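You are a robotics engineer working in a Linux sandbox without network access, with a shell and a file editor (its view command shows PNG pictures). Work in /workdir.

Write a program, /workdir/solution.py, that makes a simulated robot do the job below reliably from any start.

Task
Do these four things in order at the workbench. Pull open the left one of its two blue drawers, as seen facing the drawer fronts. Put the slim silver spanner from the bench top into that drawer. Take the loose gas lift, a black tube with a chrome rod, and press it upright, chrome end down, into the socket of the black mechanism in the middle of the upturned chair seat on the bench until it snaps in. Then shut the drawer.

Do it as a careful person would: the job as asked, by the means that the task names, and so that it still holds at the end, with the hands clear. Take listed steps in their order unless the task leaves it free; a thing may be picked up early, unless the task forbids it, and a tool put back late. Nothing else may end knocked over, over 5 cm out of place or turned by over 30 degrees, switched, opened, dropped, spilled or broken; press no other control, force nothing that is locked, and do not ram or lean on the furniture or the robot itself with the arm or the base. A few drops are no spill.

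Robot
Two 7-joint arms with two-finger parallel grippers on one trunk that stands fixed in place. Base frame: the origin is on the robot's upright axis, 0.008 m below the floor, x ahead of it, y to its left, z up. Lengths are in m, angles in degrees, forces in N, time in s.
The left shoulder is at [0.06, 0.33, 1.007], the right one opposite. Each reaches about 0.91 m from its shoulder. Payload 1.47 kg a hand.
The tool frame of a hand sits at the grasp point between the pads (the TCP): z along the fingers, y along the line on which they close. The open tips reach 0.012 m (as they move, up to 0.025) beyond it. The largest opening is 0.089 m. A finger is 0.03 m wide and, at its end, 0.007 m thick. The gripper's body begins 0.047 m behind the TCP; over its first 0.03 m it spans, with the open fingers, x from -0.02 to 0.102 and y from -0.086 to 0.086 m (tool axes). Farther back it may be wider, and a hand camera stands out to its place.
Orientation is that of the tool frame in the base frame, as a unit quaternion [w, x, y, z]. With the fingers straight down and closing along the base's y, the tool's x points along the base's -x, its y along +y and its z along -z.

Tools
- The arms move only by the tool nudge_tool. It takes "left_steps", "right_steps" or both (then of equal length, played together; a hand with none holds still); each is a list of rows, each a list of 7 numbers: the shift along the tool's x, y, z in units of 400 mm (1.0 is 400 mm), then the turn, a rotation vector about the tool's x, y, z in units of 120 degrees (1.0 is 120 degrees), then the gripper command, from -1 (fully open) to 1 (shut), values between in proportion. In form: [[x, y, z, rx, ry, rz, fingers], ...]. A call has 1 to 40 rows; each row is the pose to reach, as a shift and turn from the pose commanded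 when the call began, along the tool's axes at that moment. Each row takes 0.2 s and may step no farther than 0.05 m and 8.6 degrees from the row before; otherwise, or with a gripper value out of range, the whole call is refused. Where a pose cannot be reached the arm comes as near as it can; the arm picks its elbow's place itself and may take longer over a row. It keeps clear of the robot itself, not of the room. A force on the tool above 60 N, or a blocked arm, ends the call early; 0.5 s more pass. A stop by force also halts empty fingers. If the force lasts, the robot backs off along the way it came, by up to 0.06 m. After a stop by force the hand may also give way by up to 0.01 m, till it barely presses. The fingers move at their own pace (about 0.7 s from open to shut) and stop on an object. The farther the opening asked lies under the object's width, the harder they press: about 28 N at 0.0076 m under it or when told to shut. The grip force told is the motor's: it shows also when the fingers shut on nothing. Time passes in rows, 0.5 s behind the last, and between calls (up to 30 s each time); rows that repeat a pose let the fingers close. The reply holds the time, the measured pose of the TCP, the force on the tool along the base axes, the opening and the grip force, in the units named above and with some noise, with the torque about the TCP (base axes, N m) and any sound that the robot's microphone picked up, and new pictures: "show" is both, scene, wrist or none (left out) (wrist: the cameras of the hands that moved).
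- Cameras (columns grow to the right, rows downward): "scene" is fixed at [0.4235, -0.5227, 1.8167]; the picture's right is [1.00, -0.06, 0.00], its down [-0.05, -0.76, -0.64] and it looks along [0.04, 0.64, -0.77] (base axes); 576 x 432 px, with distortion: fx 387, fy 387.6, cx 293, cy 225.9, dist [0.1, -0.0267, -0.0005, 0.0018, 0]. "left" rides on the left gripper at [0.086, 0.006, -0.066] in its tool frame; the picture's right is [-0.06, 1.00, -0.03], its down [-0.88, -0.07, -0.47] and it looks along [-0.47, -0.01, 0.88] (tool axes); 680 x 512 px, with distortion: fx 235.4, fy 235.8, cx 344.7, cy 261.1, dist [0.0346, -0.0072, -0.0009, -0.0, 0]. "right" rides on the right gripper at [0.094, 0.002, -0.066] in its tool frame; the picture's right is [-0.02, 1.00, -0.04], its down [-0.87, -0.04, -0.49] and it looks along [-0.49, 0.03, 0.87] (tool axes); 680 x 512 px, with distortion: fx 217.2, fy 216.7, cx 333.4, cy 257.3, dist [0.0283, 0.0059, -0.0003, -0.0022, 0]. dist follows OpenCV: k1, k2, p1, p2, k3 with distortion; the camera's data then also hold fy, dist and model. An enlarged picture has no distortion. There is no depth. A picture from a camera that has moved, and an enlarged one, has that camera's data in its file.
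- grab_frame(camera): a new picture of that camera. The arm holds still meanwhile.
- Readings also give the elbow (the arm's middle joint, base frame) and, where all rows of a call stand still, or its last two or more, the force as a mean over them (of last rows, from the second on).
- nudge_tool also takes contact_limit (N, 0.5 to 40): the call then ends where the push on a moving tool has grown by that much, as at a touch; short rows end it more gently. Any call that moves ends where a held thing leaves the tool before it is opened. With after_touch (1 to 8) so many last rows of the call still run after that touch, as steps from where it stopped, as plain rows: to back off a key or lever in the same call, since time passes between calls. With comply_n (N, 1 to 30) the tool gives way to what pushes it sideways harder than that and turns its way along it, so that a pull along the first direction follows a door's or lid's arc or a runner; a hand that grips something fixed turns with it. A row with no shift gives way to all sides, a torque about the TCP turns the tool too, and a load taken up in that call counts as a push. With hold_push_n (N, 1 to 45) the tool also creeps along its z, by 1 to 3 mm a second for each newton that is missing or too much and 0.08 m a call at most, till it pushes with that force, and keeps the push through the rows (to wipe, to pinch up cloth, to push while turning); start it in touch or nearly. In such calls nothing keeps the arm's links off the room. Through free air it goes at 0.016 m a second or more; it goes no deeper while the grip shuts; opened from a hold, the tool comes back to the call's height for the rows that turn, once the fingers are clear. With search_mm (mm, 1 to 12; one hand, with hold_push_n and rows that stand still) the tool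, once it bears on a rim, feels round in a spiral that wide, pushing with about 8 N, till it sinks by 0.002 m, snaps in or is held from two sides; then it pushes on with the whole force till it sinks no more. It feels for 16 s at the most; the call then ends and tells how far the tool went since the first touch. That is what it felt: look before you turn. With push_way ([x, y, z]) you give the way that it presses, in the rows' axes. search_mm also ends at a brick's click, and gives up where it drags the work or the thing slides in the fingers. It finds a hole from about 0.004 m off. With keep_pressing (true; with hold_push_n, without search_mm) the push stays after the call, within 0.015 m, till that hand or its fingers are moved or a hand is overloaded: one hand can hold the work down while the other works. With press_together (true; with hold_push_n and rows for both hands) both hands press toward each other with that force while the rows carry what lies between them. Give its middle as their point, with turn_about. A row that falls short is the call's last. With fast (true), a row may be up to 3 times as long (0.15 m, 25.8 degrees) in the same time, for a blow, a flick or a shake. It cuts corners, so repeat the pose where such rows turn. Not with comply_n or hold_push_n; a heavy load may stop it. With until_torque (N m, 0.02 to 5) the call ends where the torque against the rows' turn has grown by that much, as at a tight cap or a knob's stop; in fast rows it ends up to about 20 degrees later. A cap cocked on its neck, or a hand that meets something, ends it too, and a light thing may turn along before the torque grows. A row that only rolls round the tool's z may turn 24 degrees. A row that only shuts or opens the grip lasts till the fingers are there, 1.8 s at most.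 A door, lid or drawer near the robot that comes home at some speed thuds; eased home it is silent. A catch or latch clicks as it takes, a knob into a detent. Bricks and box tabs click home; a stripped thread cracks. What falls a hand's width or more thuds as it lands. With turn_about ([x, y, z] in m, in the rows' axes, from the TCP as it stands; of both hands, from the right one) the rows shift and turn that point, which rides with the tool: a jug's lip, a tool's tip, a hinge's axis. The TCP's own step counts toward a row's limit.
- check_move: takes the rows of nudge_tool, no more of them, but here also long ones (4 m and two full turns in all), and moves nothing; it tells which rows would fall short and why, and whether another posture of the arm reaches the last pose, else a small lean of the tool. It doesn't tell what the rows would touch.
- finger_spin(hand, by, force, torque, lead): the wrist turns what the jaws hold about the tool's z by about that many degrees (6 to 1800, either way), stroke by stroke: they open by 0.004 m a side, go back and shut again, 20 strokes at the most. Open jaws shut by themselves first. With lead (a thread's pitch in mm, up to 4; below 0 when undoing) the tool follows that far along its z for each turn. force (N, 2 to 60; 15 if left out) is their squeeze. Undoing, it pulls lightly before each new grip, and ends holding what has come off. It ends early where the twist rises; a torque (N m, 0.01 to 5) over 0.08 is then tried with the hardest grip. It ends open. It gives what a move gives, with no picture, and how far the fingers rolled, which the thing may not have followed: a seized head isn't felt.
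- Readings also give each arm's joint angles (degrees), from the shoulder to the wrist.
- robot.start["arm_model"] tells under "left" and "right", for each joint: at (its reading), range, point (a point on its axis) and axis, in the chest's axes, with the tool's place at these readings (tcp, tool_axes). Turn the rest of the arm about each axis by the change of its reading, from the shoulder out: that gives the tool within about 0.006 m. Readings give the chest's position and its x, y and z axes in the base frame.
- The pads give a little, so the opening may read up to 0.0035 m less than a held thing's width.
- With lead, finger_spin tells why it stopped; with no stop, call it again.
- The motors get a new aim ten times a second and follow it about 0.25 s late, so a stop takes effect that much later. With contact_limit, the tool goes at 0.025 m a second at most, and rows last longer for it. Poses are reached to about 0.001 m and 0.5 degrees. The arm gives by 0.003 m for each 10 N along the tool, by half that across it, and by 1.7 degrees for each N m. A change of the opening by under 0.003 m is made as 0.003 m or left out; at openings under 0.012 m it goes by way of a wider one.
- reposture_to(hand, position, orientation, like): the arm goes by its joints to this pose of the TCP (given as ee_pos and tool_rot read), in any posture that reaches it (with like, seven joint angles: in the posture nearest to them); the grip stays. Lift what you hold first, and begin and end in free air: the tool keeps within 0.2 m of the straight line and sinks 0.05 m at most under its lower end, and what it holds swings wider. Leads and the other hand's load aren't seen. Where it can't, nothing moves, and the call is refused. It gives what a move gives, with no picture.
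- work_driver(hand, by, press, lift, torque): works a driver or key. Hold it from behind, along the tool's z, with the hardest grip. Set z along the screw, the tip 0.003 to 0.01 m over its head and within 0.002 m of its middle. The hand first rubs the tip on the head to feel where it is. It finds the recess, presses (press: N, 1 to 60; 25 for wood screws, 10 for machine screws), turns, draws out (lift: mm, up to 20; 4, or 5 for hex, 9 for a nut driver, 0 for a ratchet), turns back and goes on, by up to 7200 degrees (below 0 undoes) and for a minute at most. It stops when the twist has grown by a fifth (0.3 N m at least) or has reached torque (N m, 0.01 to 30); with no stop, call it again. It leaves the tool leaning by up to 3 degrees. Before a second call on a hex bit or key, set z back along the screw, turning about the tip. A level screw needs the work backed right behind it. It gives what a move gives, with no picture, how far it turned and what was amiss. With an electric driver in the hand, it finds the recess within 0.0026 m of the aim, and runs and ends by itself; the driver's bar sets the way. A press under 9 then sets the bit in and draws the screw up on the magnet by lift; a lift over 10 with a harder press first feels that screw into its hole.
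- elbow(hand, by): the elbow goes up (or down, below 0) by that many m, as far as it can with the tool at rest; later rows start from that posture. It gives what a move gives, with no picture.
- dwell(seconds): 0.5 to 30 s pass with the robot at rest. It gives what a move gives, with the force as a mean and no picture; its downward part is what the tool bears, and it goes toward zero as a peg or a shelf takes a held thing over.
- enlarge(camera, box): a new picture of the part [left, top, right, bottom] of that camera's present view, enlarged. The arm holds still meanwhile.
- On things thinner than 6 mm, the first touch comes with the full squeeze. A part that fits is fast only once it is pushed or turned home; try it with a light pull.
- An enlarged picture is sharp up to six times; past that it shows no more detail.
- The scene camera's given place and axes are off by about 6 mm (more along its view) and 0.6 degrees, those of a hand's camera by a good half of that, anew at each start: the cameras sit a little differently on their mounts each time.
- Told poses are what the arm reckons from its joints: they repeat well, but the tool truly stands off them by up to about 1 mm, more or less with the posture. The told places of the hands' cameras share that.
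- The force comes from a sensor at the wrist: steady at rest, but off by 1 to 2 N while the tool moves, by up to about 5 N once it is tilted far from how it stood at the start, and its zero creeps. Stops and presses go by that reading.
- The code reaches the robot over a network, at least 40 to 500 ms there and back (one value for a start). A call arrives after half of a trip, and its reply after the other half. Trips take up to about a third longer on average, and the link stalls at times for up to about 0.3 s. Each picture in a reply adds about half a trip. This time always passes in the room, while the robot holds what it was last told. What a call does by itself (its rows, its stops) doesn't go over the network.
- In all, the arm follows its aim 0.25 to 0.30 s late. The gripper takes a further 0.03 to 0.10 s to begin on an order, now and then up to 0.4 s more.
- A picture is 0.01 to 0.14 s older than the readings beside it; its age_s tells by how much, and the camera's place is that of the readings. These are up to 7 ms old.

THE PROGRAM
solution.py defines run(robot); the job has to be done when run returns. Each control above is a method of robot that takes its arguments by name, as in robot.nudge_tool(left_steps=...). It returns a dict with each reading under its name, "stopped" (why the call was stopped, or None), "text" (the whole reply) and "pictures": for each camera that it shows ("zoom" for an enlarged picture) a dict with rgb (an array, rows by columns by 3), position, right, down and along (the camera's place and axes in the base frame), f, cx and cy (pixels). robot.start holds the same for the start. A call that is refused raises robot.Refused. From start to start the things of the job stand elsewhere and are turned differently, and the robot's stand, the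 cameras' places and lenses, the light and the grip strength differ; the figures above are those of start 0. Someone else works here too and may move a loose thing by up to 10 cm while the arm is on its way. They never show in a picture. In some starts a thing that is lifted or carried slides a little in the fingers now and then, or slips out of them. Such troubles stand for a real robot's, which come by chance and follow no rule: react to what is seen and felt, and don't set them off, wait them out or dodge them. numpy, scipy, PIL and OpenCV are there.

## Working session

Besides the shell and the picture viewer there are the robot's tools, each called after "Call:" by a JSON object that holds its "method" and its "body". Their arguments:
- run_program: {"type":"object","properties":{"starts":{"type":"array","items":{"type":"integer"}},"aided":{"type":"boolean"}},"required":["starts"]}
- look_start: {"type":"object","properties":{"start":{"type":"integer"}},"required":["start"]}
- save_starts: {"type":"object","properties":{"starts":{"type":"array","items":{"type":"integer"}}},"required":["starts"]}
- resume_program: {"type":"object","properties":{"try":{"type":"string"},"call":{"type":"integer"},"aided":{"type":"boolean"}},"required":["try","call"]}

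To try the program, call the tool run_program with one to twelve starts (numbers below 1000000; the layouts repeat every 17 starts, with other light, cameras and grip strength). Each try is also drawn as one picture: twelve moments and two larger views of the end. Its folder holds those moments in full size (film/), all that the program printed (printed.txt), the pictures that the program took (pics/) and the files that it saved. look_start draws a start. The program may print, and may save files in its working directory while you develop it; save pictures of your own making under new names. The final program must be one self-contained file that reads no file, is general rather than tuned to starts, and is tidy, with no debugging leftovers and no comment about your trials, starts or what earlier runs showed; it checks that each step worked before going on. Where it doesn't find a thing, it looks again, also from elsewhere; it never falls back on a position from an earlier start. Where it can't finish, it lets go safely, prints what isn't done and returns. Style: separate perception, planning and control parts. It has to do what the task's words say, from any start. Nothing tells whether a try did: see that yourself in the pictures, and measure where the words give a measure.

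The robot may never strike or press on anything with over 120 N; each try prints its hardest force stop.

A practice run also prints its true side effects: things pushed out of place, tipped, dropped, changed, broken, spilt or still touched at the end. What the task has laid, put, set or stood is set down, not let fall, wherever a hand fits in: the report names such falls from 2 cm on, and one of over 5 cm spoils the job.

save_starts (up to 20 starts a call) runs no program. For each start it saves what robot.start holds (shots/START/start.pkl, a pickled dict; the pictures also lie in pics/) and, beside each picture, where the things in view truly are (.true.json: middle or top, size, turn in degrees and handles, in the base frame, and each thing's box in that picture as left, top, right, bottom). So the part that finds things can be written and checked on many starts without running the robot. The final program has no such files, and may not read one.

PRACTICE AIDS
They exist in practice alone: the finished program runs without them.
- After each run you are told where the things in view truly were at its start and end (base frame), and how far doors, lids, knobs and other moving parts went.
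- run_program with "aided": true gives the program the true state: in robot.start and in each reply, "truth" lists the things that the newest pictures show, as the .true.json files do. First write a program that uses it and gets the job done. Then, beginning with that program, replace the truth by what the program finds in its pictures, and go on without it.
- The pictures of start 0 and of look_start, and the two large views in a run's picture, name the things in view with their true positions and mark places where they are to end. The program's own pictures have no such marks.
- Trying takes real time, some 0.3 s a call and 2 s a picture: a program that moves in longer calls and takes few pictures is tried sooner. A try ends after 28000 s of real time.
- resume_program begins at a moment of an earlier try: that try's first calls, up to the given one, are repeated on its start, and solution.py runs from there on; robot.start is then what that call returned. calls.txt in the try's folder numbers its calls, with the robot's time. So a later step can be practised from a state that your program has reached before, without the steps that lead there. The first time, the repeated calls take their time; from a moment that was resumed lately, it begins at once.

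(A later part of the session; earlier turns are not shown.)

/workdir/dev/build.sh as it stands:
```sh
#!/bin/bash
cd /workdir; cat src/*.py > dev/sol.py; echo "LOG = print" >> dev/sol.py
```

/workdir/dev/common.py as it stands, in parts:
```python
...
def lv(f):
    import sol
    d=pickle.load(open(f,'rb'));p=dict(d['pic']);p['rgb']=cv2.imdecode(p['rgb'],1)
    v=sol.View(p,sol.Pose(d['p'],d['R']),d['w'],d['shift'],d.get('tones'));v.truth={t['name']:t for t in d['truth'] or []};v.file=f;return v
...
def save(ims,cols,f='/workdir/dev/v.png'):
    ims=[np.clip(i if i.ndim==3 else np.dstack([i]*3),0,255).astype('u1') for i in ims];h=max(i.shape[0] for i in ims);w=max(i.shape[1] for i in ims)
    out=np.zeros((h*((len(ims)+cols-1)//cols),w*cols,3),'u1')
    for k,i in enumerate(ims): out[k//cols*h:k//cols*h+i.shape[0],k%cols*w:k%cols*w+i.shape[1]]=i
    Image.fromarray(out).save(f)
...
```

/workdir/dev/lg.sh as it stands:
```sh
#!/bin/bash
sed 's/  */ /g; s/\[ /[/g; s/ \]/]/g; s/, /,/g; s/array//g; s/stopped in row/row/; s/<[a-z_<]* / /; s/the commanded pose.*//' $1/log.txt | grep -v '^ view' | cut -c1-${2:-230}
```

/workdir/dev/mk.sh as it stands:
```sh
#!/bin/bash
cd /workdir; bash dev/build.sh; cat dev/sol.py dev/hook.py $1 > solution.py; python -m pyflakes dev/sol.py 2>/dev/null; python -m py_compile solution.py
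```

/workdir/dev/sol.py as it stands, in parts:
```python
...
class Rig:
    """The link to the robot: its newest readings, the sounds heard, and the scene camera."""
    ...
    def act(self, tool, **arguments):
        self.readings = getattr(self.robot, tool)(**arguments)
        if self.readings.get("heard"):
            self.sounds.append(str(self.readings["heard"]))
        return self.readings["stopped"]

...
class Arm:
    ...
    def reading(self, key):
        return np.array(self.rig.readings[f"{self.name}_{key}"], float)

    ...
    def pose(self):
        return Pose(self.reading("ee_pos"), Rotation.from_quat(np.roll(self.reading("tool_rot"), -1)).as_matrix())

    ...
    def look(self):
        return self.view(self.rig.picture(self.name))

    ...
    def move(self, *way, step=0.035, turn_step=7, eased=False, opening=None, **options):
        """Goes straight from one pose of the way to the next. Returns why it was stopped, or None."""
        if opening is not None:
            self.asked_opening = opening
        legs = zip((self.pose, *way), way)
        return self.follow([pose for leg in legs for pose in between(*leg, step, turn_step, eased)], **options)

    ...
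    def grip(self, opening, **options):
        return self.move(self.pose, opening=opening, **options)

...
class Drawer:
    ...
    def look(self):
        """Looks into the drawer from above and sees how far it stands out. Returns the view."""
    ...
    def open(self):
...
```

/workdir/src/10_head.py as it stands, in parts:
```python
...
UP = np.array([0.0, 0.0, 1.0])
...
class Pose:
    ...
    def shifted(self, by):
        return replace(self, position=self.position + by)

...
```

Call:
{"method": "run_program", "body": {"starts": [100,101,102,103,104,105,106,107,108,109,110,111]}}

```text
start 100: the program ran to its end; ended at 224 s after 94 calls; force stops 0; side effects: none; picture: runs/023_start100/film.png
truly, at the start (base frame, m): tool drawer middle [0.694, 0.319, 0.622], slid to 0.0 (shut 0.0, open 0.36); spanner middle [0.67, 0.209, 0.751], turned 44.0 degrees; tilt mechanism middle [0.754, 0.789, 0.982], turned -42.0 degrees; long screw middle [0.545, 0.696, 0.958], turned 17.0 degrees; long screw middle [0.456, 0.776, 0.958], turned -20.0 degrees; left-hand loop armrest middle [0.531, 0.662, 0.873], turned -42.0 degrees; short screw middle [0.622, 0.799, 0.956], turned -158.0 degrees
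truly, at the end (base frame, m): tool drawer middle [0.694, 0.319, 0.622], slid to 0.0 (shut 0.0, open 0.36); spanner middle [0.648, 0.27, 0.597], turned -52.0 degrees; tilt mechanism middle [0.754, 0.789, 0.982], turned -42.0 degrees; left-hand loop armrest middle [0.531, 0.662, 0.873], turned -42.0 degrees
truly, parts that move: tool drawer slides from 0 (shut) to 360 (open) mm: 0 at the start, 0 to 242.3 on the way, 0 at the end; gas lift tube of the bench seat slides from -100 (shut) to 0 (open) mm: -0 at the start, -0 to -0 on the way, -0 at the end; tension knob of the bench seat turns from 0 (shut) to 1440 (open) degrees: 360 at the start, 360 to 360 on the way, 360 at the end; turntable turns from 0 (shut) to 360 (open) degrees: -0 at the start, -0.1 to -0 on the way, -0 at the end; height lever of the bench seat turns from 0 (shut) to 7 (open) degrees: -0 at the start, -0 to -0 on the way, -0 at the end; driver bit turns from 0 (shut) to 360 (open) degrees: -0 at the start, -0 to -0 on the way, -0 at the end; direction switch slides from 0 (shut) to 14 (open) mm: 0 at the start, 0 to 0 on the way, 0 at the end
All four steps are done.

start 101: the program ran to its end; ended at 254 s after 94 calls; force stops 0; side effects: none; picture: runs/023_start101/film.png
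truly, at the start (base frame, m): tool drawer middle [0.737, 0.229, 0.618], slid to 0.0 (shut 0.0, open 0.36); spanner middle [0.714, 0.104, 0.748], turned 48.0 degrees; tilt mechanism middle [0.805, 0.699, 0.978], turned -43.0 degrees
truly, at the end (base frame, m): tool drawer middle [0.737, 0.229, 0.618], slid to 0.0 (shut 0.0, open 0.36); spanner middle [0.737, 0.163, 0.594], turned -42.0 degrees; tilt mechanism middle [0.804, 0.699, 0.978], turned -43.0 degrees; left-hand loop armrest middle [0.58, 0.574, 0.869], turned -43.0 degrees
truly, parts that move: tool drawer slides from 0 (shut) to 360 (open) mm: 0 at the start, 0 to 244.6 on the way, 0 at the end; gas lift tube of the bench seat slides from -100 (shut) to 0 (open) mm: -0 at the start, -0 to -0 on the way, -0 at the end; third swivel hood of the base turns from 0 (shut) to 360 (open) degrees: 0 at the start, 0 to 0 on the way, 0 at the end; tension knob of the bench seat turns from 0 (shut) to 1440 (open) degrees: 360 at the start, 360 to 360 on the way, 360 at the end; turntable turns from 0 (shut) to 360 (open) degrees: -0 at the start, -0 to 0.1 on the way, 0.1 at the end; height lever of the bench seat turns from 0 (shut) to 7 (open) degrees: -0 at the start, -0 to -0 on the way, -0 at the end; driver bit turns from 0 (shut) to 360 (open) degrees: -0 at the start, -0 to -0 on the way, -0 at the end; direction switch slides from 0 (shut) to 14 (open) mm: 0 at the start, 0 to 0 on the way, 0 at the end
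All four steps are done.

start 102: the program ran to its end; ended at 232 s after 94 calls; force stops 0; side effects: none; picture: runs/023_start102/film.png
truly, at the start (base frame, m): tool drawer middle [0.726, 0.134, 0.632], slid to 0.0 (shut 0.0, open 0.36); spanner middle [0.68, 0.037, 0.762], turned 25.0 degrees; tilt mechanism middle [0.864, 0.588, 0.992], turned -52.0 degrees
truly, at the end (base frame, m): tool drawer middle [0.726, 0.134, 0.632], slid to 0.0 (shut 0.0, open 0.36); spanner middle [0.77, 0.01, 0.61], turned 150.0 degrees; tilt mechanism middle [0.863, 0.588, 0.992], turned -52.0 degrees; left-hand loop armrest middle [0.622, 0.5, 0.883], turned -52.0 degrees
truly, parts that move: tool drawer slides from 0 (shut) to 360 (open) mm: 0 at the start, 0 to 230.3 on the way, 0 at the end; gas lift tube of the bench seat slides from -100 (shut) to 0 (open) mm: -0 at the start, -0 to -0 on the way, -0 at the end; third swivel hood of the base turns from 0 (shut) to 360 (open) degrees: -0 at the start, -0 to -0 on the way, -0 at the end; tension knob of the bench seat turns from 0 (shut) to 1440 (open) degrees: 360 at the start, 360 to 360 on the way, 360 at the end; turntable turns from 0 (shut) to 360 (open) degrees: -0 at the start, -0.1 to -0 on the way, -0.1 at the end; height lever of the bench seat turns from 0 (shut) to 7 (open) degrees: -0 at the start, -0 to -0 on the way, -0 at the end
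All four steps are done.

start 103: the program ran to its end; ended at 211 s after 93 calls; force stops 0; side effects: none; picture: runs/023_start103/film.png
truly, at the start (base frame, m): tool drawer middle [0.742, 0.269, 0.634], slid to 0.0 (shut 0.0, open 0.36); spanner middle [0.712, 0.157, 0.763], turned 64.0 degrees; tilt mechanism middle [0.792, 0.741, 0.994], turned -41.0 degrees
truly, at the end (base frame, m): tool drawer middle [0.742, 0.269, 0.634], slid to 0.0 (shut 0.0, open 0.36); spanner middle [0.777, 0.182, 0.609], turned 130.0 degrees; tilt mechanism middle [0.792, 0.741, 0.994], turned -41.0 degrees; left-hand loop armrest middle [0.572, 0.609, 0.885], turned -41.0 degrees
truly, parts that move: tool drawer slides from 0 (shut) to 360 (open) mm: 0 at the start, 0 to 245.7 on the way, 0 at the end; gas lift tube of the bench seat slides from -100 (shut) to 0 (open) mm: -0 at the start, -0 to -0 on the way, -0 at the end; tension knob of the bench seat turns from 0 (shut) to 1440 (open) degrees: 360 at the start, 360 to 360 on the way, 360 at the end; turntable turns from 0 (shut) to 360 (open) degrees: -0 at the start, -0.1 to -0 on the way, -0.1 at the end; height lever of the bench seat turns from 0 (shut) to 7 (open) degrees: -0 at the start, -0 to -0 on the way, -0 at the end
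All four steps are done.

start 104: the program ran to its end; ended at 212 s after 94 calls; force stops 0; side effects: none; picture: runs/023_start104/film.png
truly, at the start (base frame, m): tool drawer middle [0.733, 0.205, 0.624], slid to 0.0 (shut 0.0, open 0.36); spanner middle [0.695, 0.084, 0.753], turned 43.0 degrees; tilt mechanism middle [0.857, 0.663, 0.984], turned -50.0 degrees; left-hand loop armrest middle [0.619, 0.568, 0.875], turned -50.0 degrees
truly, at the end (base frame, m): tool drawer middle [0.733, 0.205, 0.624], slid to 0.0 (shut 0.0, open 0.36); spanner middle [0.713, 0.148, 0.599], turned -49.0 degrees; tilt mechanism middle [0.857, 0.663, 0.984], turned -50.0 degrees; left-hand loop armrest middle [0.619, 0.569, 0.875], turned -50.0 degrees
truly, parts that move: tool drawer slides from 0 (shut) to 360 (open) mm: 0 at the start, 0 to 243 on the way, 0 at the end; gas lift tube of the bench seat slides from -100 (shut) to 0 (open) mm: -0 at the start, -0 to -0 on the way, -0 at the end; third swivel hood of the base turns from 0 (shut) to 360 (open) degrees: -0 at the start, -0 to -0 on the way, -0 at the end; third twin wheel of the base turns from 0 (shut) to 360 (open) degrees: 0 at the start, 0 to 0 on the way, 0 at the end; tension knob of the bench seat turns from 0 (shut) to 1440 (open) degrees: 360 at the start, 360 to 360 on the way, 360 at the end; turntable turns from 0 (shut) to 360 (open) degrees: -0 at the start, -0.2 to -0 on the way, -0.2 at the end; height lever of the bench seat turns from 0 (shut) to 7 (open) degrees: -0 at the start, -0 to -0 on the way, -0 at the end; driver bit turns from 0 (shut) to 360 (open) degrees: -0 at the start, -0 to -0 on the way, -0 at the end
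All four steps are done.

start 105: the program ran to its end; ended at 244 s after 93 calls; force stops 0; side effects: spanner was dropped, not set down; spanner was let fall 32 cm into its place; picture: runs/023_start105/film.png
truly, at the start (base frame, m): tool drawer middle [0.739, 0.132, 0.634], slid to 0.0 (shut 0.0, open 0.36); spanner middle [0.694, 0.024, 0.763], turned 35.0 degrees; tilt mechanism middle [0.871, 0.588, 0.994], turned -51.0 degrees
truly, at the end (base frame, m): tool drawer middle [0.739, 0.132, 0.634], slid to 0.0 (shut 0.0, open 0.36); spanner middle [0.679, 0.075, 0.609], turned -76.0 degrees; tilt mechanism middle [0.871, 0.588, 0.994], turned -51.0 degrees; left-hand loop armrest middle [0.631, 0.496, 0.885], turned -51.0 degrees
truly, parts that move: tool drawer slides from 0 (shut) to 360 (open) mm: 0 at the start, 0 to 229.4 on the way, 0 at the end; gas lift tube of the bench seat slides from -100 (shut) to 0 (open) mm: -0 at the start, -0 to -0 on the way, -0 at the end; third swivel hood of the base turns from 0 (shut) to 360 (open) degrees: 0 at the start, 0 to 0 on the way, 0 at the end; third twin wheel of the base turns from 0 (shut) to 360 (open) degrees: 0 at the start, 0 to 0 on the way, 0 at the end; tension knob of the bench seat turns from 0 (shut) to 1440 (open) degrees: 360 at the start, 360 to 360 on the way, 360 at the end; turntable turns from 0 (shut) to 360 (open) degrees: -0 at the start, -0.1 to -0 on the way, -0.1 at the end; height lever of the bench seat turns from 0 (shut) to 7 (open) degrees: -0 at the start, -0 to -0 on the way, -0 at the end; driver bit turns from 0 (shut) to 360 (open) degrees: -0 at the start, -0 to -0 on the way, -0 at the end
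!! 95.5 grip<rest<_lay  {'heard': 'thud'}
All four steps are done.

start 106: the program ran to its end; ended at 219 s after 94 calls; force stops 0; side effects: none; picture: runs/023_start106/film.png
truly, at the start (base frame, m): tool drawer middle [0.753, 0.218, 0.622], slid to 0.0 (shut 0.0, open 0.36); spanner middle [0.731, 0.108, 0.751], turned 36.0 degrees; tilt mechanism middle [0.823, 0.688, 0.982], turned -43.0 degrees
truly, at the end (base frame, m): tool drawer middle [0.753, 0.218, 0.622], slid to 0.0 (shut 0.0, open 0.36); spanner middle [0.675, 0.224, 0.597], turned -63.0 degrees; tilt mechanism middle [0.823, 0.688, 0.982], turned -43.0 degrees; left-hand loop armrest middle [0.598, 0.564, 0.873], turned -43.0 degrees
truly, parts that move: tool drawer slides from 0 (shut) to 360 (open) mm: 0 at the start, 0 to 236.5 on the way, 0 at the end; gas lift tube of the bench seat slides from -100 (shut) to 0 (open) mm: -0 at the start, -0 to -0 on the way, -0 at the end; third swivel hood of the base turns from 0 (shut) to 360 (open) degrees: 0 at the start, 0 to 0 on the way, 0 at the end; third twin wheel of the base turns from 0 (shut) to 360 (open) degrees: 0 at the start, 0 to 0 on the way, 0 at the end; tension knob of the bench seat turns from 0 (shut) to 1440 (open) degrees: 360 at the start, 360 to 360 on the way, 360 at the end; turntable turns from 0 (shut) to 360 (open) degrees: -0 at the start, -0 to -0 on the way, 0 at the end; height lever of the bench seat turns from 0 (shut) to 7 (open) degrees: -0 at the start, -0 to -0 on the way, -0 at the end; driver bit turns from 0 (shut) to 360 (open) degrees: -0 at the start, -0 to -0 on the way, -0 at the end
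All four steps are done.

start 107: the program ran to its end; ended at 252 s after 108 calls; force stops 0; side effects: none; picture: runs/023_start107/film.png
truly, at the start (base frame, m): tool drawer middle [0.725, 0.285, 0.619], slid to 0.0 (shut 0.0, open 0.36); spanner middle [0.707, 0.156, 0.748], turned 52.0 degrees; tilt mechanism middle [0.759, 0.758, 0.978], turned -39.0 degrees
truly, at the end (base frame, m): tool drawer middle [0.725, 0.285, 0.619], slid to 0.0 (shut 0.0, open 0.36); spanner middle [0.601, 0.317, 0.594], turned -29.0 degrees; tilt mechanism middle [0.759, 0.758, 0.978], turned -39.0 degrees; left-hand loop armrest middle [0.544, 0.618, 0.87], turned -39.0 degrees
truly, parts that move: tool drawer slides from 0 (shut) to 360 (open) mm: 0 at the start, 0 to 216.2 on the way, 0 at the end; gas lift tube of the bench seat slides from -100 (shut) to 0 (open) mm: -0 at the start, -0 to -0 on the way, -0 at the end; third swivel hood of the base turns from 0 (shut) to 360 (open) degrees: -0 at the start, -0 to -0 on the way, -0 at the end; third twin wheel of the base turns from 0 (shut) to 360 (open) degrees: 0 at the start, 0 to 0 on the way, 0 at the end; tension knob of the bench seat turns from 0 (shut) to 1440 (open) degrees: 360 at the start, 360 to 360 on the way, 360 at the end; turntable turns from 0 (shut) to 360 (open) degrees: -0 at the start, -0 to -0 on the way, 0 at the end; height lever of the bench seat turns from 0 (shut) to 7 (open) degrees: -0 at the start, -0 to -0 on the way, -0 at the end
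!! 134.8 go<to<_bring stopped in row 8 (left hand): the held thing left the tool; the commanded pose is now the  {'heard': 'thud'}
Trouble in pressing the gas lift into the seat: it is not in the fingers.
!! 136.3 grip<rest  {'heard': 'thud'}
All four steps are done.

start 108: the program ran to its end; ended at 250 s after 107 calls; force stops 0; side effects: none; picture: runs/023_start108/film.png
truly, at the start (base frame, m): tool drawer middle [0.718, 0.194, 0.62], slid to 0.0 (shut 0.0, open 0.36); spanner middle [0.68, 0.075, 0.749], turned 25.0 degrees; tilt mechanism middle [0.855, 0.648, 0.98], turned -51.0 degrees
truly, at the end (base frame, m): tool drawer middle [0.718, 0.194, 0.62], slid to 0.0 (shut 0.0, open 0.36); spanner middle [0.755, 0.096, 0.595], turned 119.0 degrees; tilt mechanism middle [0.855, 0.648, 0.98], turned -52.0 degrees; left-hand loop armrest middle [0.614, 0.56, 0.871], turned -52.0 degrees
truly, parts that move: tool drawer slides from 0 (shut) to 360 (open) mm: 0 at the start, 0 to 246.3 on the way, 0 at the end; gas lift tube of the bench seat slides from -100 (shut) to 0 (open) mm: -0 at the start, -0 to -0 on the way, -0 at the end; third swivel hood of the base turns from 0 (shut) to 360 (open) degrees: -0 at the start, -0 to -0 on the way, -0 at the end; tension knob of the bench seat turns from 0 (shut) to 1440 (open) degrees: 360 at the start, 360 to 360 on the way, 360 at the end; turntable turns from 0 (shut) to 360 (open) degrees: -0 at the start, -0.1 to -0 on the way, -0.1 at the end; height lever of the bench seat turns from 0 (shut) to 7 (open) degrees: -0 at the start, -0 to -0 on the way, -0 at the end
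Trouble in putting the spanner into it: it is not in the fingers.
All four steps are done.

start 109: the program ran to its end; ended at 260 s after 107 calls; force stops 0; side effects: none; picture: runs/023_start109/film.png
truly, at the start (base frame, m): tool drawer middle [0.704, 0.154, 0.616], slid to 0.0 (shut 0.0, open 0.36); spanner middle [0.665, 0.05, 0.745], turned 29.0 degrees; tilt mechanism middle [0.83, 0.612, 0.976], turned -50.0 degrees
truly, at the end (base frame, m): tool drawer middle [0.704, 0.154, 0.616], slid to 0.0 (shut 0.0, open 0.36); spanner middle [0.616, 0.202, 0.591], turned -60.0 degrees; tilt mechanism middle [0.83, 0.612, 0.976], turned -50.0 degrees; left-hand loop armrest middle [0.591, 0.517, 0.867], turned -50.0 degrees
truly, parts that move: tool drawer slides from 0 (shut) to 360 (open) mm: 0 at the start, 0 to 246.6 on the way, 0 at the end; gas lift tube of the bench seat slides from -100 (shut) to 0 (open) mm: -0 at the start, -0 to -0 on the way, -0 at the end; third swivel hood of the base turns from 0 (shut) to 360 (open) degrees: -0 at the start, -0 to -0 on the way, -0 at the end; third twin wheel of the base turns from 0 (shut) to 360 (open) degrees: 0 at the start, 0 to 0 on the way, 0 at the end; tension knob of the bench seat turns from 0 (shut) to 1440 (open) degrees: 360 at the start, 360 to 360 on the way, 360 at the end; turntable turns from 0 (shut) to 360 (open) degrees: -0 at the start, -0 to 0.1 on the way, 0 at the end; height lever of the bench seat turns from 0 (shut) to 7 (open) degrees: -0 at the start, -0 to -0 on the way, -0 at the end
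!! 143.0 go<to<_bring stopped in row 8 (left hand): the held thing left the tool; the commanded pose is now the  {'heard': 'thud'}
Trouble in pressing the gas lift into the seat: it is not in the fingers.
All four steps are done.

start 110: the program ran to its end; ended at 223 s after 94 calls; force stops 0; side effects: none; picture: runs/023_start110/film.png
truly, at the start (base frame, m): tool drawer middle [0.714, 0.273, 0.619], slid to 0.0 (shut 0.0, open 0.36); spanner middle [0.686, 0.157, 0.748], turned 58.0 degrees; tilt mechanism middle [0.753, 0.746, 0.979], turned -39.0 degrees; long screw middle [0.456, 0.72, 0.955], turned -17.0 degrees; left-hand loop armrest middle [0.537, 0.609, 0.87], turned -39.0 degrees
truly, at the end (base frame, m): tool drawer middle [0.714, 0.273, 0.619], slid to 0.0 (shut 0.0, open 0.36); spanner middle [0.761, 0.132, 0.594], turned 141.0 degrees; tilt mechanism middle [0.754, 0.747, 0.979], turned -39.0 degrees; left-hand loop armrest middle [0.537, 0.609, 0.87], turned -39.0 degrees
truly, parts that move: tool drawer slides from 0 (shut) to 360 (open) mm: 0 at the start, 0 to 245.9 on the way, 0 at the end; gas lift tube of the bench seat slides from -100 (shut) to 0 (open) mm: -0 at the start, -0 to -0 on the way, -0 at the end; third swivel hood of the base turns from 0 (shut) to 360 (open) degrees: -0 at the start, -0 to -0 on the way, -0 at the end; tension knob of the bench seat turns from 0 (shut) to 1440 (open) degrees: 360 at the start, 360 to 360 on the way, 360 at the end; turntable turns from 0 (shut) to 360 (open) degrees: -0 at the start, -0 to 0.2 on the way, 0.2 at the end; height lever of the bench seat turns from 0 (shut) to 7 (open) degrees: -0 at the start, -0 to -0 on the way, -0 at the end
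All four steps are done.

start 111: the program ran to its end; ended at 236 s after 95 calls; force stops 0; side effects: none; picture: runs/023_start111/film.png
truly, at the start (base frame, m): tool drawer middle [0.704, 0.33, 0.628], slid to 0.0 (shut 0.0, open 0.36); spanner middle [0.68, 0.217, 0.757], turned 38.0 degrees; tilt mechanism middle [0.749, 0.802, 0.988], turned -40.0 degrees
truly, at the end (base frame, m): tool drawer middle [0.704, 0.33, 0.628], slid to 0.0 (shut 0.0, open 0.36); spanner middle [0.727, 0.23, 0.603], turned 130.0 degrees; tilt mechanism middle [0.749, 0.802, 0.988], turned -40.0 degrees; left-hand loop armrest middle [0.53, 0.667, 0.879], turned -40.0 degrees
truly, parts that move: tool drawer slides from 0 (shut) to 360 (open) mm: 0 at the start, 0 to 217 on the way, 0 at the end; gas lift tube of the bench seat slides from -100 (shut) to 0 (open) mm: -0 at the start, -0 to -0 on the way, -0 at the end; third swivel hood of the base turns from 0 (shut) to 360 (open) degrees: -0 at the start, -0 to -0 on the way, -0 at the end; third twin wheel of the base turns from 0 (shut) to 360 (open) degrees: 0 at the start, 0 to 0 on the way, 0 at the end; tension knob of the bench seat turns from 0 (shut) to 1440 (open) degrees: 360 at the start, 360 to 360 on the way, 360 at the end; turntable turns from 0 (shut) to 360 (open) degrees: -0 at the start, -0 to 0.1 on the way, 0.1 at the end; height lever of the bench seat turns from 0 (shut) to 7 (open) degrees: -0 at the start, -0 to -0 on the way, -0 at the end
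All four steps are done.
```

```bash
cd /workdir && bash dev/lg.sh runs/023_start105 220 | sed -n 18,52p; ls runs/023_start105/film; sed -n 22,45p runs/023_start105/calls.txt | cut -c1-150
```

```text
 gap score 0.177 0.22999999999999987 1.09
50.2 travel l rep [0.5886,0.1462,1.0615] F [0.0,-0.3,0.1] T [0.05,0.03,0.03] w 0.0344 0 q [15,-3,4,114,0,44,0] 
 shape 0.68 0.96 Bar(point=([0.6814,0.199 ,0.7853]),along=([0.6326,-0.7745,0.]))
 shape 0.62 0.96 Bar(point=([0.691 ,0.0197,0.7641]),along=([0.8192,0.5734,0.]))
59.6 travel l rep [0.6381,0.0457,1.0403] F [0.0,0.0,-0.2] T [0.0,0.01,0.0] w 0.0344 0 q [26,40,1,48,-1,92,62] 
62.2 go l nud [0.6906,0.0195,0.8566] F [-0.1,-0.3,-0.1] T [0.05,0.0,-0.01] w 0.0344 0 q [26,58,1,48,-1,74,62] 
 shape 0.62 0.95 Bar(point=([0.6921,0.0209,0.7641]),along=([0.8267,0.5627,0.]))
66.7 go l nud [0.691,0.0214,0.8414] F [0.1,0.2,-0.4] T [-0.03,0.02,-0.01] w 0.0344 0 q [26,58,1,49,-1,73,60] 
69.3 _pinch l nud [0.6921,0.0206,0.7973] F [-0.4,-0.3,-0.1] T [0.04,-0.04,-0.01] w 0.0344 0 q [26,61,1,51,-1,68,61] 
71.8 touch l nud [0.6929,0.0206,0.7848] F [-0.1,-0.1,0.6] T [0.04,0.02,0.0] w 0.0344 0 q [26,62,1,52,-1,66,61] row 9 (left hand): the force on the tool changed by as much as was asked; 
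72.9 go l nud [0.6929,0.0209,0.7859] F [0.0,-0.3,0.0] T [0.05,0.0,0.0] w 0.0344 0 q [26,62,1,52,-1,66,61] 
74.3 grip l nud [0.6929,0.021,0.786] F [0.2,0.1,0.2] T [0.05,0.03,-0.04] w 0.0128 25 q [26,62,1,52,-1,66,61] 
79.9 go l nud [0.6633,-0.0037,0.8038] F [0.2,-0.3,-0.8] T [0.05,0.05,0.0] w 0.0128 25 q [21,56,15,60,-14,65,-16] 
82.9 go l nud [0.5153,-0.0411,0.6686] F [-0.1,0.0,-0.8] T [0.02,0.01,0.0] w 0.0128 25 q [27,51,14,96,-18,35,0] 
88.0 touch l nud [0.5159,-0.0419,0.6318] F [0.3,0.1,0.3] T [-0.01,-0.04,0.02] w 0.0128 25 q [28,56,12,94,-19,32,0] row 21 (left hand): the force on the tool changed by as much as was asked; 
89.1 _lay l nud [0.5153,-0.0417,0.6326] F [0.0,-0.2,-0.6] T [0.04,0.02,-0.01] w 0.0128 25 q [28,56,12,94,-19,32,0] 
90.3 grip l nud [0.5153,-0.0416,0.6324] F [0.2,-0.3,-0.9] T [0.07,0.05,-0.01] w 0.0284 0 q [28,56,12,94,-19,32,0] 
93.8 rest l nud [0.515,-0.0406,0.9472] F [0.1,-0.1,-1.2] T [0.04,0.03,-0.01] w 0.0284 0 q [23,25,20,89,-9,68,-6] 
95.5 grip l nud [0.5155,-0.0406,0.9473] F [0.1,0.0,0.2] T [0.01,0.04,-0.01] w 0.0888 0 q [23,25,20,89,-9,68,-6] {'heard': 'thud'}
98.5 travel l rep [0.4352,0.3946,1.1671] F [0.0,-0.1,0.0] T [0.02,0.02,0.02] w 0.0888 0 q [-8,-33,-2,120,-1,72,1] 
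102.2 travel l rep [0.4752,-0.0897,0.9269] F [0.0,-0.1,0.0] T [0.03,0.02,0.02] w 0.0888 0 q [57,25,-8,92,-13,64,95] 
 gap score 0.181 0.22999999999999987 1.09
 shape 0.45 0.91 Bar(point=([0.5012,-0.071 ,0.6101]),along=([-0.2375,0.9714,0.]))
106.5 travel l rep [0.5574,0.2806,1.312] F [0.0,-0.7,0.2] T [0.06,0.03,0.13] w 0.0888 0 q [1,-25,8,110,-19,44,28] 
110.4 travel l rep [0.4483,0.6453,1.3112] F [-0.1,-0.3,-0.1] T [0.04,0.0,0.09] w 0.0888 0 q [-20,-27,-17,111,8,41,-19] 
117.0 go l nud [0.7051,0.5399,1.1303] F [-0.1,-0.4,-0.1] T [0.01,0.03,0.14] w 0.0888 0 q [120,-18,-126,116,31,-28,-39] 
120.2 go l nud [0.8201,0.5751,1.1609] F [-0.3,-0.4,0.1] T [0.0,0.05,0.13] w 0.0888 0 q [149,-37,-150,79,43,-21,-57] 
125.1 go l nud [0.5637,0.4919,1.2788] F [0.0,-0.2,-0.2] T [0.01,0.01,0.12] w 0.0888 0 q [62,-30,-44,110,95,-42,-112] 
EST socket [0.8653 0.5942 1.0301]
129.0 travel l rep [0.5892,0.146,1.0607] F [0.1,-0.3,0.0] T [0.06,0.05,0.03] w 0.0888 0 q [10,-3,9,114,1,44,0] 
 shape 0.68 0.98 Bar(point=([0.6861,0.1932,0.7853]),along=([0.6326,-0.7745,0.]))
135.2 travel l rep [0.6866,0.1798,1.0407] F [0.0,-0.1,-0.2] T [0.02,0.02,-0.01] w 0.0888 0 q [12,41,4,46,-2,93,-36] 
137.7 go l nud [0.7014,0.1771,0.8775] F [0.1,-0.2,0.4] T [0.04,0.04,0.0] w 0.0888 0 q [11,43,4,71,-3,67,-36] 
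 shape 0.68 0.97 Bar(point=([0.6763,0.2052,0.7853]),along=([0.6326,-0.7745,0.]))
142.6 go l nud [0.6985,0.1772,0.8375] F [-0.2,-0.3,0.0] T [0.06,-0.02,0.0] w 0.0888 0 q [12,44,2,74,-2,61,-36] 
00_0s.png
01_20s.png
02_34s.png
03_60s.png
04_72s.png
05_94s.png
06_110s.png
07_135s.png
08_154s.png
09_183s.png
10_208s.png
11_244s.png
22 62.5 s grab_frame
23 66.7 s nudge_tool
24 69.3 s nudge_tool
25 71.8 s nudge_tool
26 72.9 s nudge_tool
27 74.3 s nudge_tool
28 74.7 s check_move
29 79.9 s nudge_tool
30 82.9 s nudge_tool
31 88.0 s nudge_tool
32 89.1 s nudge_tool
33 90.3 s nudge_tool
34 93.8 s nudge_tool
35 95.5 s nudge_tool
36 98.5 s reposture_to
37 102.2 s reposture_to
38 102.5 s grab_frame
39 106.5 s reposture_to
40 106.8 s grab_frame
41 107.5 s enlarge
42 110.4 s reposture_to
43 110.7 s grab_frame
44 111.3 s enlarge
45 117.0 s nudge_tool
```

View /workdir/runs/023_start105/film.png

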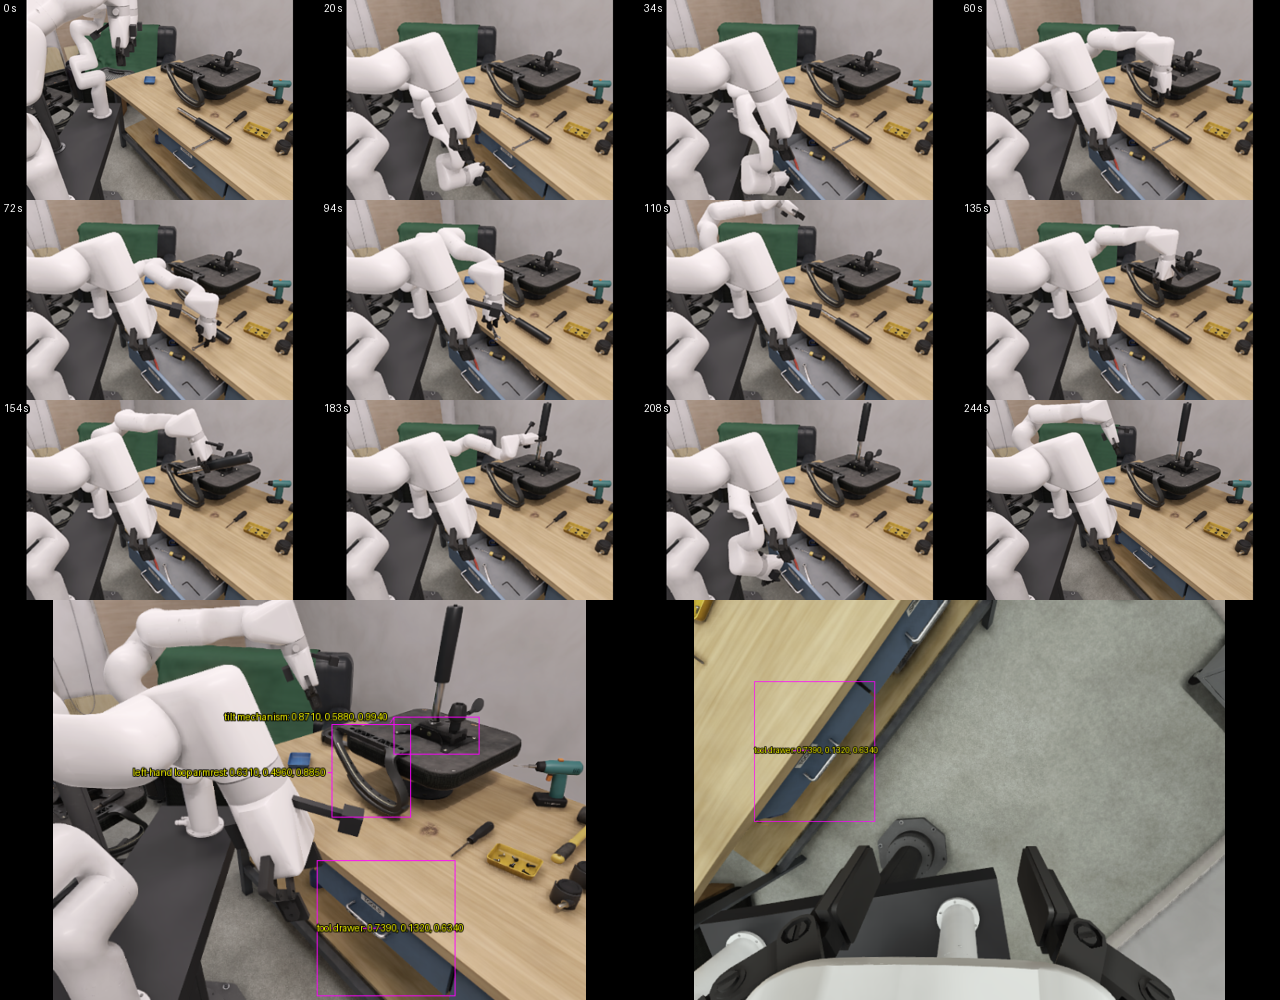

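```bash
cd /workdir && python -c "
from PIL import Image
a=Image.open('runs/023_start105/film/05_94s.png');print(a.size);w,h=a.size
a.crop((int(w*.4),int(h*.4),int(w*.72),int(h*.85))).resize((900,950),Image.LANCZOS).save('dev/v.png')"
for r in runs/02[0-3]_*; do echo -n "${r:5} "; bash dev/lg.sh $r | grep -A3 " _lay l nud" | awk '{printf "%s %s %s | ", $2,$7,$11}'; echo; done
```

```text
(640, 400)
020_start52 _lay [-0.1,-0.3,-0.9] 0.0127 | grip [0.0,-0.3,-0.1] 0.028 | rest [-0.2,-0.2,-0.2] 0.028 | grip [0.1,-0.3,-0.3] 0.0887 | 
020_start55 _lay [0.1,0.0,0.3] 0.0127 | grip [0.1,0.1,0.2] 0.0276 | rest [-0.5,0.1,-0.3] 0.0276 | grip [-0.3,-0.1,-0.2] 0.0888 | 
020_start57 _lay [-0.3,0.1,-0.3] 0.0127 | grip [-0.3,0.0,0.3] 0.0276 | rest [-0.1,-0.3,-0.4] 0.0276 | grip [0.0,-0.1,0.0] 0.0888 | 
020_start62 _lay [0.2,-0.1,-0.8] 0.0139 | grip [0.3,-0.3,0.1] 0.0284 | rest [0.3,0.2,0.3] 0.0284 | grip [0.2,0.0,0.0] 0.0887 |    | _lay [0.3,0.1,-1.0] 0.0139 | grip [0.4,-0.1,-0.2] 0.0281 | rest [0.4,-0.3,0.1] 0.0281 | grip [0.4,0.0,0.3] 0.0887 | 
020_start64 _lay [-0.1,0.1,-0.4] 0.0137 | grip [-0.1,0.0,-0.1] 0.0277 | rest [0.3,0.0,-0.1] 0.0277 | grip [0.0,0.1,-0.3] 0.0888 | 
020_start66 _lay [-0.2,-0.2,-1.4] 0.0132 | grip [-0.2,-0.3,-0.5] 0.0276 | rest [-0.4,0.0,-0.4] 0.0276 | grip [-0.2,-0.1,-0.2] 0.0888 | 
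020_start70 _lay [0.0,-0.5,-1.1] 0.0128 | grip [0.2,-0.6,-0.4] 0.0284 | rest [0.1,-0.5,-0.3] 0.0284 | grip [0.0,-0.5,-0.2] 0.0888 | 
020_start71 _lay [-0.1,0.0,-0.5] 0.0129 | grip [-0.2,-0.1,0.2] 0.0281 | rest [-0.2,-0.1,-0.9] 0.0281 | grip [-0.1,-0.3,-0.2] 0.0888 | 
020_start80 
020_start82 
021_start68 _lay [0.1,0.0,0.0] 0.0135 | grip [0.3,-0.1,0.4] 0.0277 | rest [0.0,-0.2,0.8] 0.0277 | grip [0.2,0.0,0.3] 0.0884 | 
021_start72 _lay [-0.1,-0.1,-1.0] 0.0135 | grip [-0.1,-0.2,0.0] 0.0281 | rest [0.1,-0.4,0.2] 0.0281 | grip [0.0,-0.1,0.1] 0.0889 | 
021_start73 _lay [0.3,0.1,-0.9] 0.0144 | grip [0.4,0.0,0.1] 0.028 | rest [0.0,0.0,-0.4] 0.028 | grip [0.2,0.0,0.1] 0.0883 | 
021_start75 _lay [0.0,0.2,-0.9] 0.014 | grip [0.1,0.3,-0.1] 0.028 | rest [0.5,0.4,-0.2] 0.028 | grip [0.2,0.3,-0.3] 0.0889 | 
021_start76 _lay [0.1,0.1,-0.8] 0.0127 | grip [-0.1,0.1,-0.2] 0.0281 | rest [0.1,0.1,0.0] 0.0281 | grip [0.0,0.1,0.0] 0.0883 | 
021_start77 _lay [0.3,-0.2,-0.6] 0.0139 | grip [0.0,0.3,-0.1] 0.0281 | rest [0.1,-0.2,-0.4] 0.0281 | grip [-0.1,-0.2,-0.4] 0.0887 | 
021_start78 _lay [0.1,0.1,-0.9] 0.0128 | grip [0.2,0.1,-0.1] 0.0276 | rest [0.2,0.1,-0.2] 0.0276 | grip [0.1,0.1,-0.2] 0.0888 | 
021_start79 _lay [0.5,0.3,-0.6] 0.014 | grip [0.5,0.2,0.2] 0.028 | rest [0.0,0.5,-0.2] 0.028 | grip [-0.1,0.0,-0.1] 0.0888 | 
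021_start81 _lay [-0.1,0.2,-1.3] 0.0136 | grip [-0.1,0.3,-0.3] 0.028 | rest [-0.3,0.1,-0.6] 0.028 | grip [-0.3,0.2,-0.5] 0.0884 | 
021_start83 
021_start84 _lay [0.2,-0.1,-0.8] 0.0148 | grip [0.2,-0.1,0.1] 0.0281 | rest [0.0,0.0,0.1] 0.0281 | grip [-0.1,0.0,0.3] 0.0884 | 
022_start57 _lay [-0.3,-0.2,-0.6] 0.0127 | grip [-0.4,-0.2,0.2] 0.0281 | rest [-0.2,0.0,0.4] 0.0281 | grip [-0.2,0.0,0.3] 0.0888 | 
022_start70 _lay [-0.2,-0.6,-1.0] 0.0128 | grip [0.1,-0.4,-0.1] 0.028 | rest [0.0,-0.5,-0.3] 0.028 | grip [0.1,-0.5,-0.4] 0.0888 | 
022_start83 _lay [0.1,0.2,-0.7] 0.0132 | grip [0.1,0.2,-0.1] 0.0284 | rest [0.1,0.0,-0.2] 0.0284 | grip [0.2,0.1,0.1] 0.0888 | 
023_start100 _lay [-0.2,0.0,-0.5] 0.0133 | grip [-0.1,-0.1,0.2] 0.0283 | rest [-0.5,0.1,0.2] 0.0283 | grip [-0.2,-0.2,0.4] 0.0889 | 
023_start101 _lay [-0.1,0.1,-0.9] 0.0147 | grip [-0.1,0.3,0.1] 0.028 | rest [0.1,0.1,-0.2] 0.028 | grip [0.3,0.1,0.0] 0.0883 | 
023_start102 _lay [0.3,0.0,-0.9] 0.0136 | grip [0.4,-0.1,-0.1] 0.0276 | rest [0.1,0.2,-0.3] 0.0276 | grip [0.0,0.0,-0.3] 0.0883 | 
023_start103 _lay [0.0,0.2,-0.3] 0.0129 | grip [0.2,0.2,0.0] 0.0279 | rest [0.4,0.1,-0.4] 0.0279 | grip [0.1,0.2,-0.1] 0.0888 | 
023_start104 _lay [-0.1,-0.1,-0.8] 0.0127 | grip [-0.5,-0.4,-0.2] 0.028 | rest [-0.2,-1.0,-0.3] 0.028 | grip [-0.2,-0.5,0.1] 0.0883 | 
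023_start105 _lay [0.0,-0.2,-0.6] 0.0128 | grip [0.2,-0.3,-0.9] 0.0284 | rest [0.1,-0.1,-1.2] 0.0284 | grip [0.1,0.0,0.2] 0.0888 | 
023_start106 _lay [-0.1,0.7,-1.0] 0.0136 | grip [-0.1,0.9,-0.1] 0.0281 | rest [-0.1,0.7,0.2] 0.0281 | grip [0.1,0.4,0.1] 0.0884 | 
023_start107 _lay [-0.1,0.0,-0.9] 0.0144 | grip [-0.1,-0.1,-0.1] 0.028 | rest [-0.1,0.2,-0.4] 0.028 | grip [-0.2,0.2,-0.4] 0.0888 | 
023_start108 _lay [0.0,0.4,-0.5] 0.0129 | grip [0.0,0.4,0.3] 0.0285 | rest [0.1,0.5,-0.3] 0.0285 | grip [-0.1,0.3,-0.1] 0.0889 | 
023_start109 _lay [0.2,-0.3,-0.6] 0.0137 | grip [0.1,-0.2,0.1] 0.0283 | rest [0.0,-0.1,-0.4] 0.0283 | grip [0.0,-0.3,0.1] 0.0888 | 
023_start110 _lay [-0.3,0.2,-0.6] 0.0128 | grip [-0.2,0.0,0.1] 0.0284 | rest [-0.1,-0.2,-0.4] 0.0284 | grip [-0.1,-0.2,-0.1] 0.0888 | 
023_start111 _lay [0.0,0.2,-1.1] 0.014 | grip [0.0,0.1,-0.2] 0.0283 | rest [-0.4,0.0,-0.1] 0.0283 | grip [0.0,0.1,-0.1] 0.0888 | 
```

View /workdir/dev/v.png

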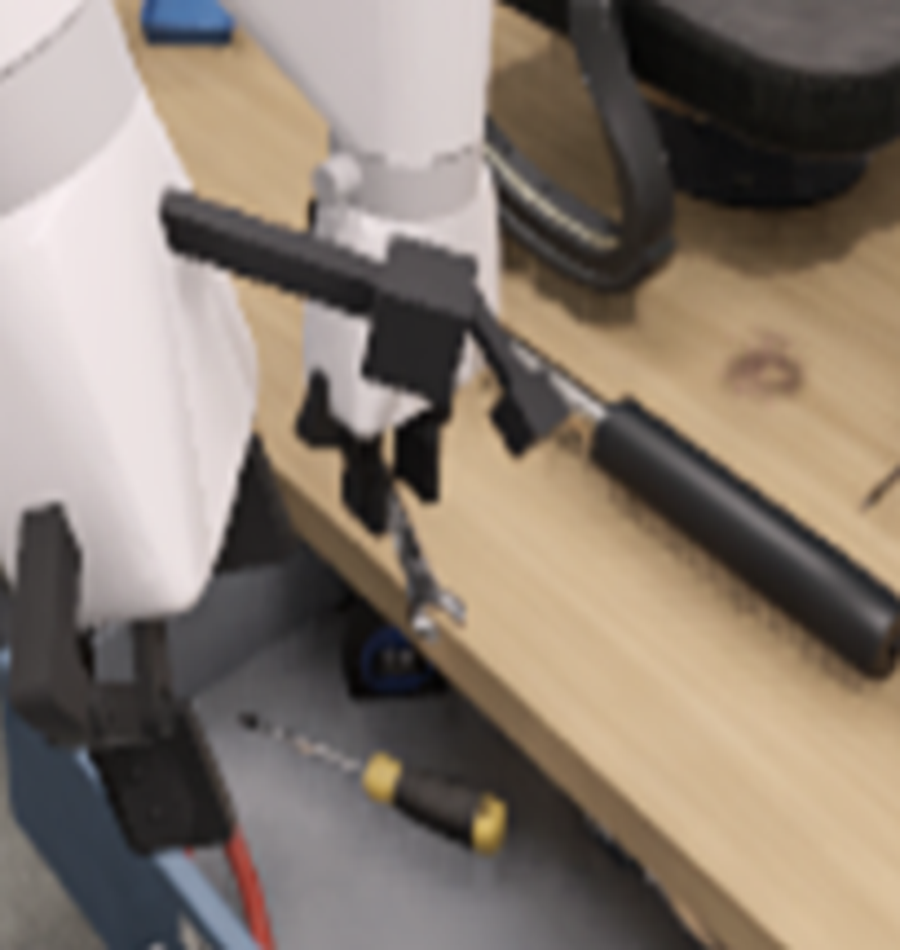

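```bash
cd /workdir && cat > dev/x_cling.py <<'E'

def run(robot):
    rig = Rig(robot); arm = rig.left
    def w(tag):
        out = []
        for s in (1, 1, 2):
            rig.act('dwell', seconds=s); out.append(arm.reading('force')[2])
        print(tag, out, arm.opening, arm.pose.position)
        TAG[0] = tag; arm.look()
        print([(t['centre']) for t in _truth[0] or [] if t['name'] == 'spanner'])
    p0 = arm.pose
    arm.grip(0.028); w('opened')
    arm.move(p0.shifted(0.012 * UP), step=0.006); w('risen')
    arm.move(p0, step=0.006)
    arm.grip(0.04); w('wider')
    arm.move(p0.shifted(0.012 * UP), step=0.006); w('risen2')
E
bash dev/mk.sh dev/x_cling.py
```

```text
(no output)
```

Call:
{"method": "resume_program", "body": {"try": "023_start105", "call": 32, "aided": true}}

```text
start 105: the program ran to its end; ended at 123 s after 21 calls; force stops 0; side effects: none; picture: runs/024_start105/film.png
truly, at the start (base frame, m): tool drawer middle [0.739, 0.132, 0.634], slid to 0.0 (shut 0.0, open 0.36); spanner middle [0.694, 0.024, 0.763], turned 35.0 degrees; tilt mechanism middle [0.871, 0.588, 0.994], turned -51.0 degrees
truly, at the end (base frame, m): tool drawer middle [0.561, -0.013, 0.634], slid to 0.2294 (shut 0.0, open 0.36); spanner middle [0.518, -0.05, 0.609], turned -74.0 degrees; inside of the tool drawer top [0.589, 0.009, 0.606], turned 39.0 degrees; tilt mechanism middle [0.871, 0.588, 0.994], turned -51.0 degrees; pliers middle [0.413, 0.041, 0.614], turned 105.0 degrees; flat screwdriver middle [0.515, 0.088, 0.62], turned 152.0 degrees; hex key middle [0.614, -0.146, 0.608], turned 126.0 degrees; adjustable spanner middle [0.721, 0.003, 0.613], turned 116.0 degrees; tape measure middle [0.54, 0.174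, 0.64], turned 7.0 degrees; gas lift tube of the bench seat middle [0.757, 0.109, 0.784], slid to -0.0 (shut -0.1, open 0.0); gas lift middle [0.64, 0.252, 0.784], turned 39.0 degrees
truly, parts that move: tool drawer slides from 0 (shut) to 360 (open) mm: 0 at the start, 0 to 229.4 on the way, 229.4 at the end; gas lift tube of the bench seat slides from -100 (shut) to 0 (open) mm: -0 at the start, -0 to -0 on the way, -0 at the end; third swivel hood of the base turns from 0 (shut) to 360 (open) degrees: 0 at the start, 0 to 0 on the way, 0 at the end; third twin wheel of the base turns from 0 (shut) to 360 (open) degrees: 0 at the start, 0 to 0 on the way, 0 at the end
opened [np.float64(-0.8), np.float64(-0.7), np.float64(-0.8)] 0.0284 [ 0.5153 -0.0418  0.6325]
[[0.517, -0.049, 0.61]]
risen [np.float64(-0.7), np.float64(-0.8), np.float64(-0.7)] 0.0284 [ 0.5152 -0.0418  0.6449]
[[0.518, -0.049, 0.622]]
wider [np.float64(-0.1), np.float64(-0.1), np.float64(0.0)] 0.0404 [ 0.5157 -0.0424  0.6327]
[[0.518, -0.05, 0.609]]
risen2 [np.float64(-0.1), np.float64(0.0), np.float64(0.1)] 0.0404 [ 0.515  -0.0414  0.6442]
[[0.518, -0.05, 0.609]]
```

```bash
cd /workdir/dev && python - <<'E'
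from common import *
ims=[lv(f).rgb for f in sorted(glob.glob('/workdir/runs/024_start105/v*.pkl'))]
save([cv2.resize(i[130:430,180:500],None,fx=2,fy=2) for i in ims],2)
E
```

```text
(no output)
```

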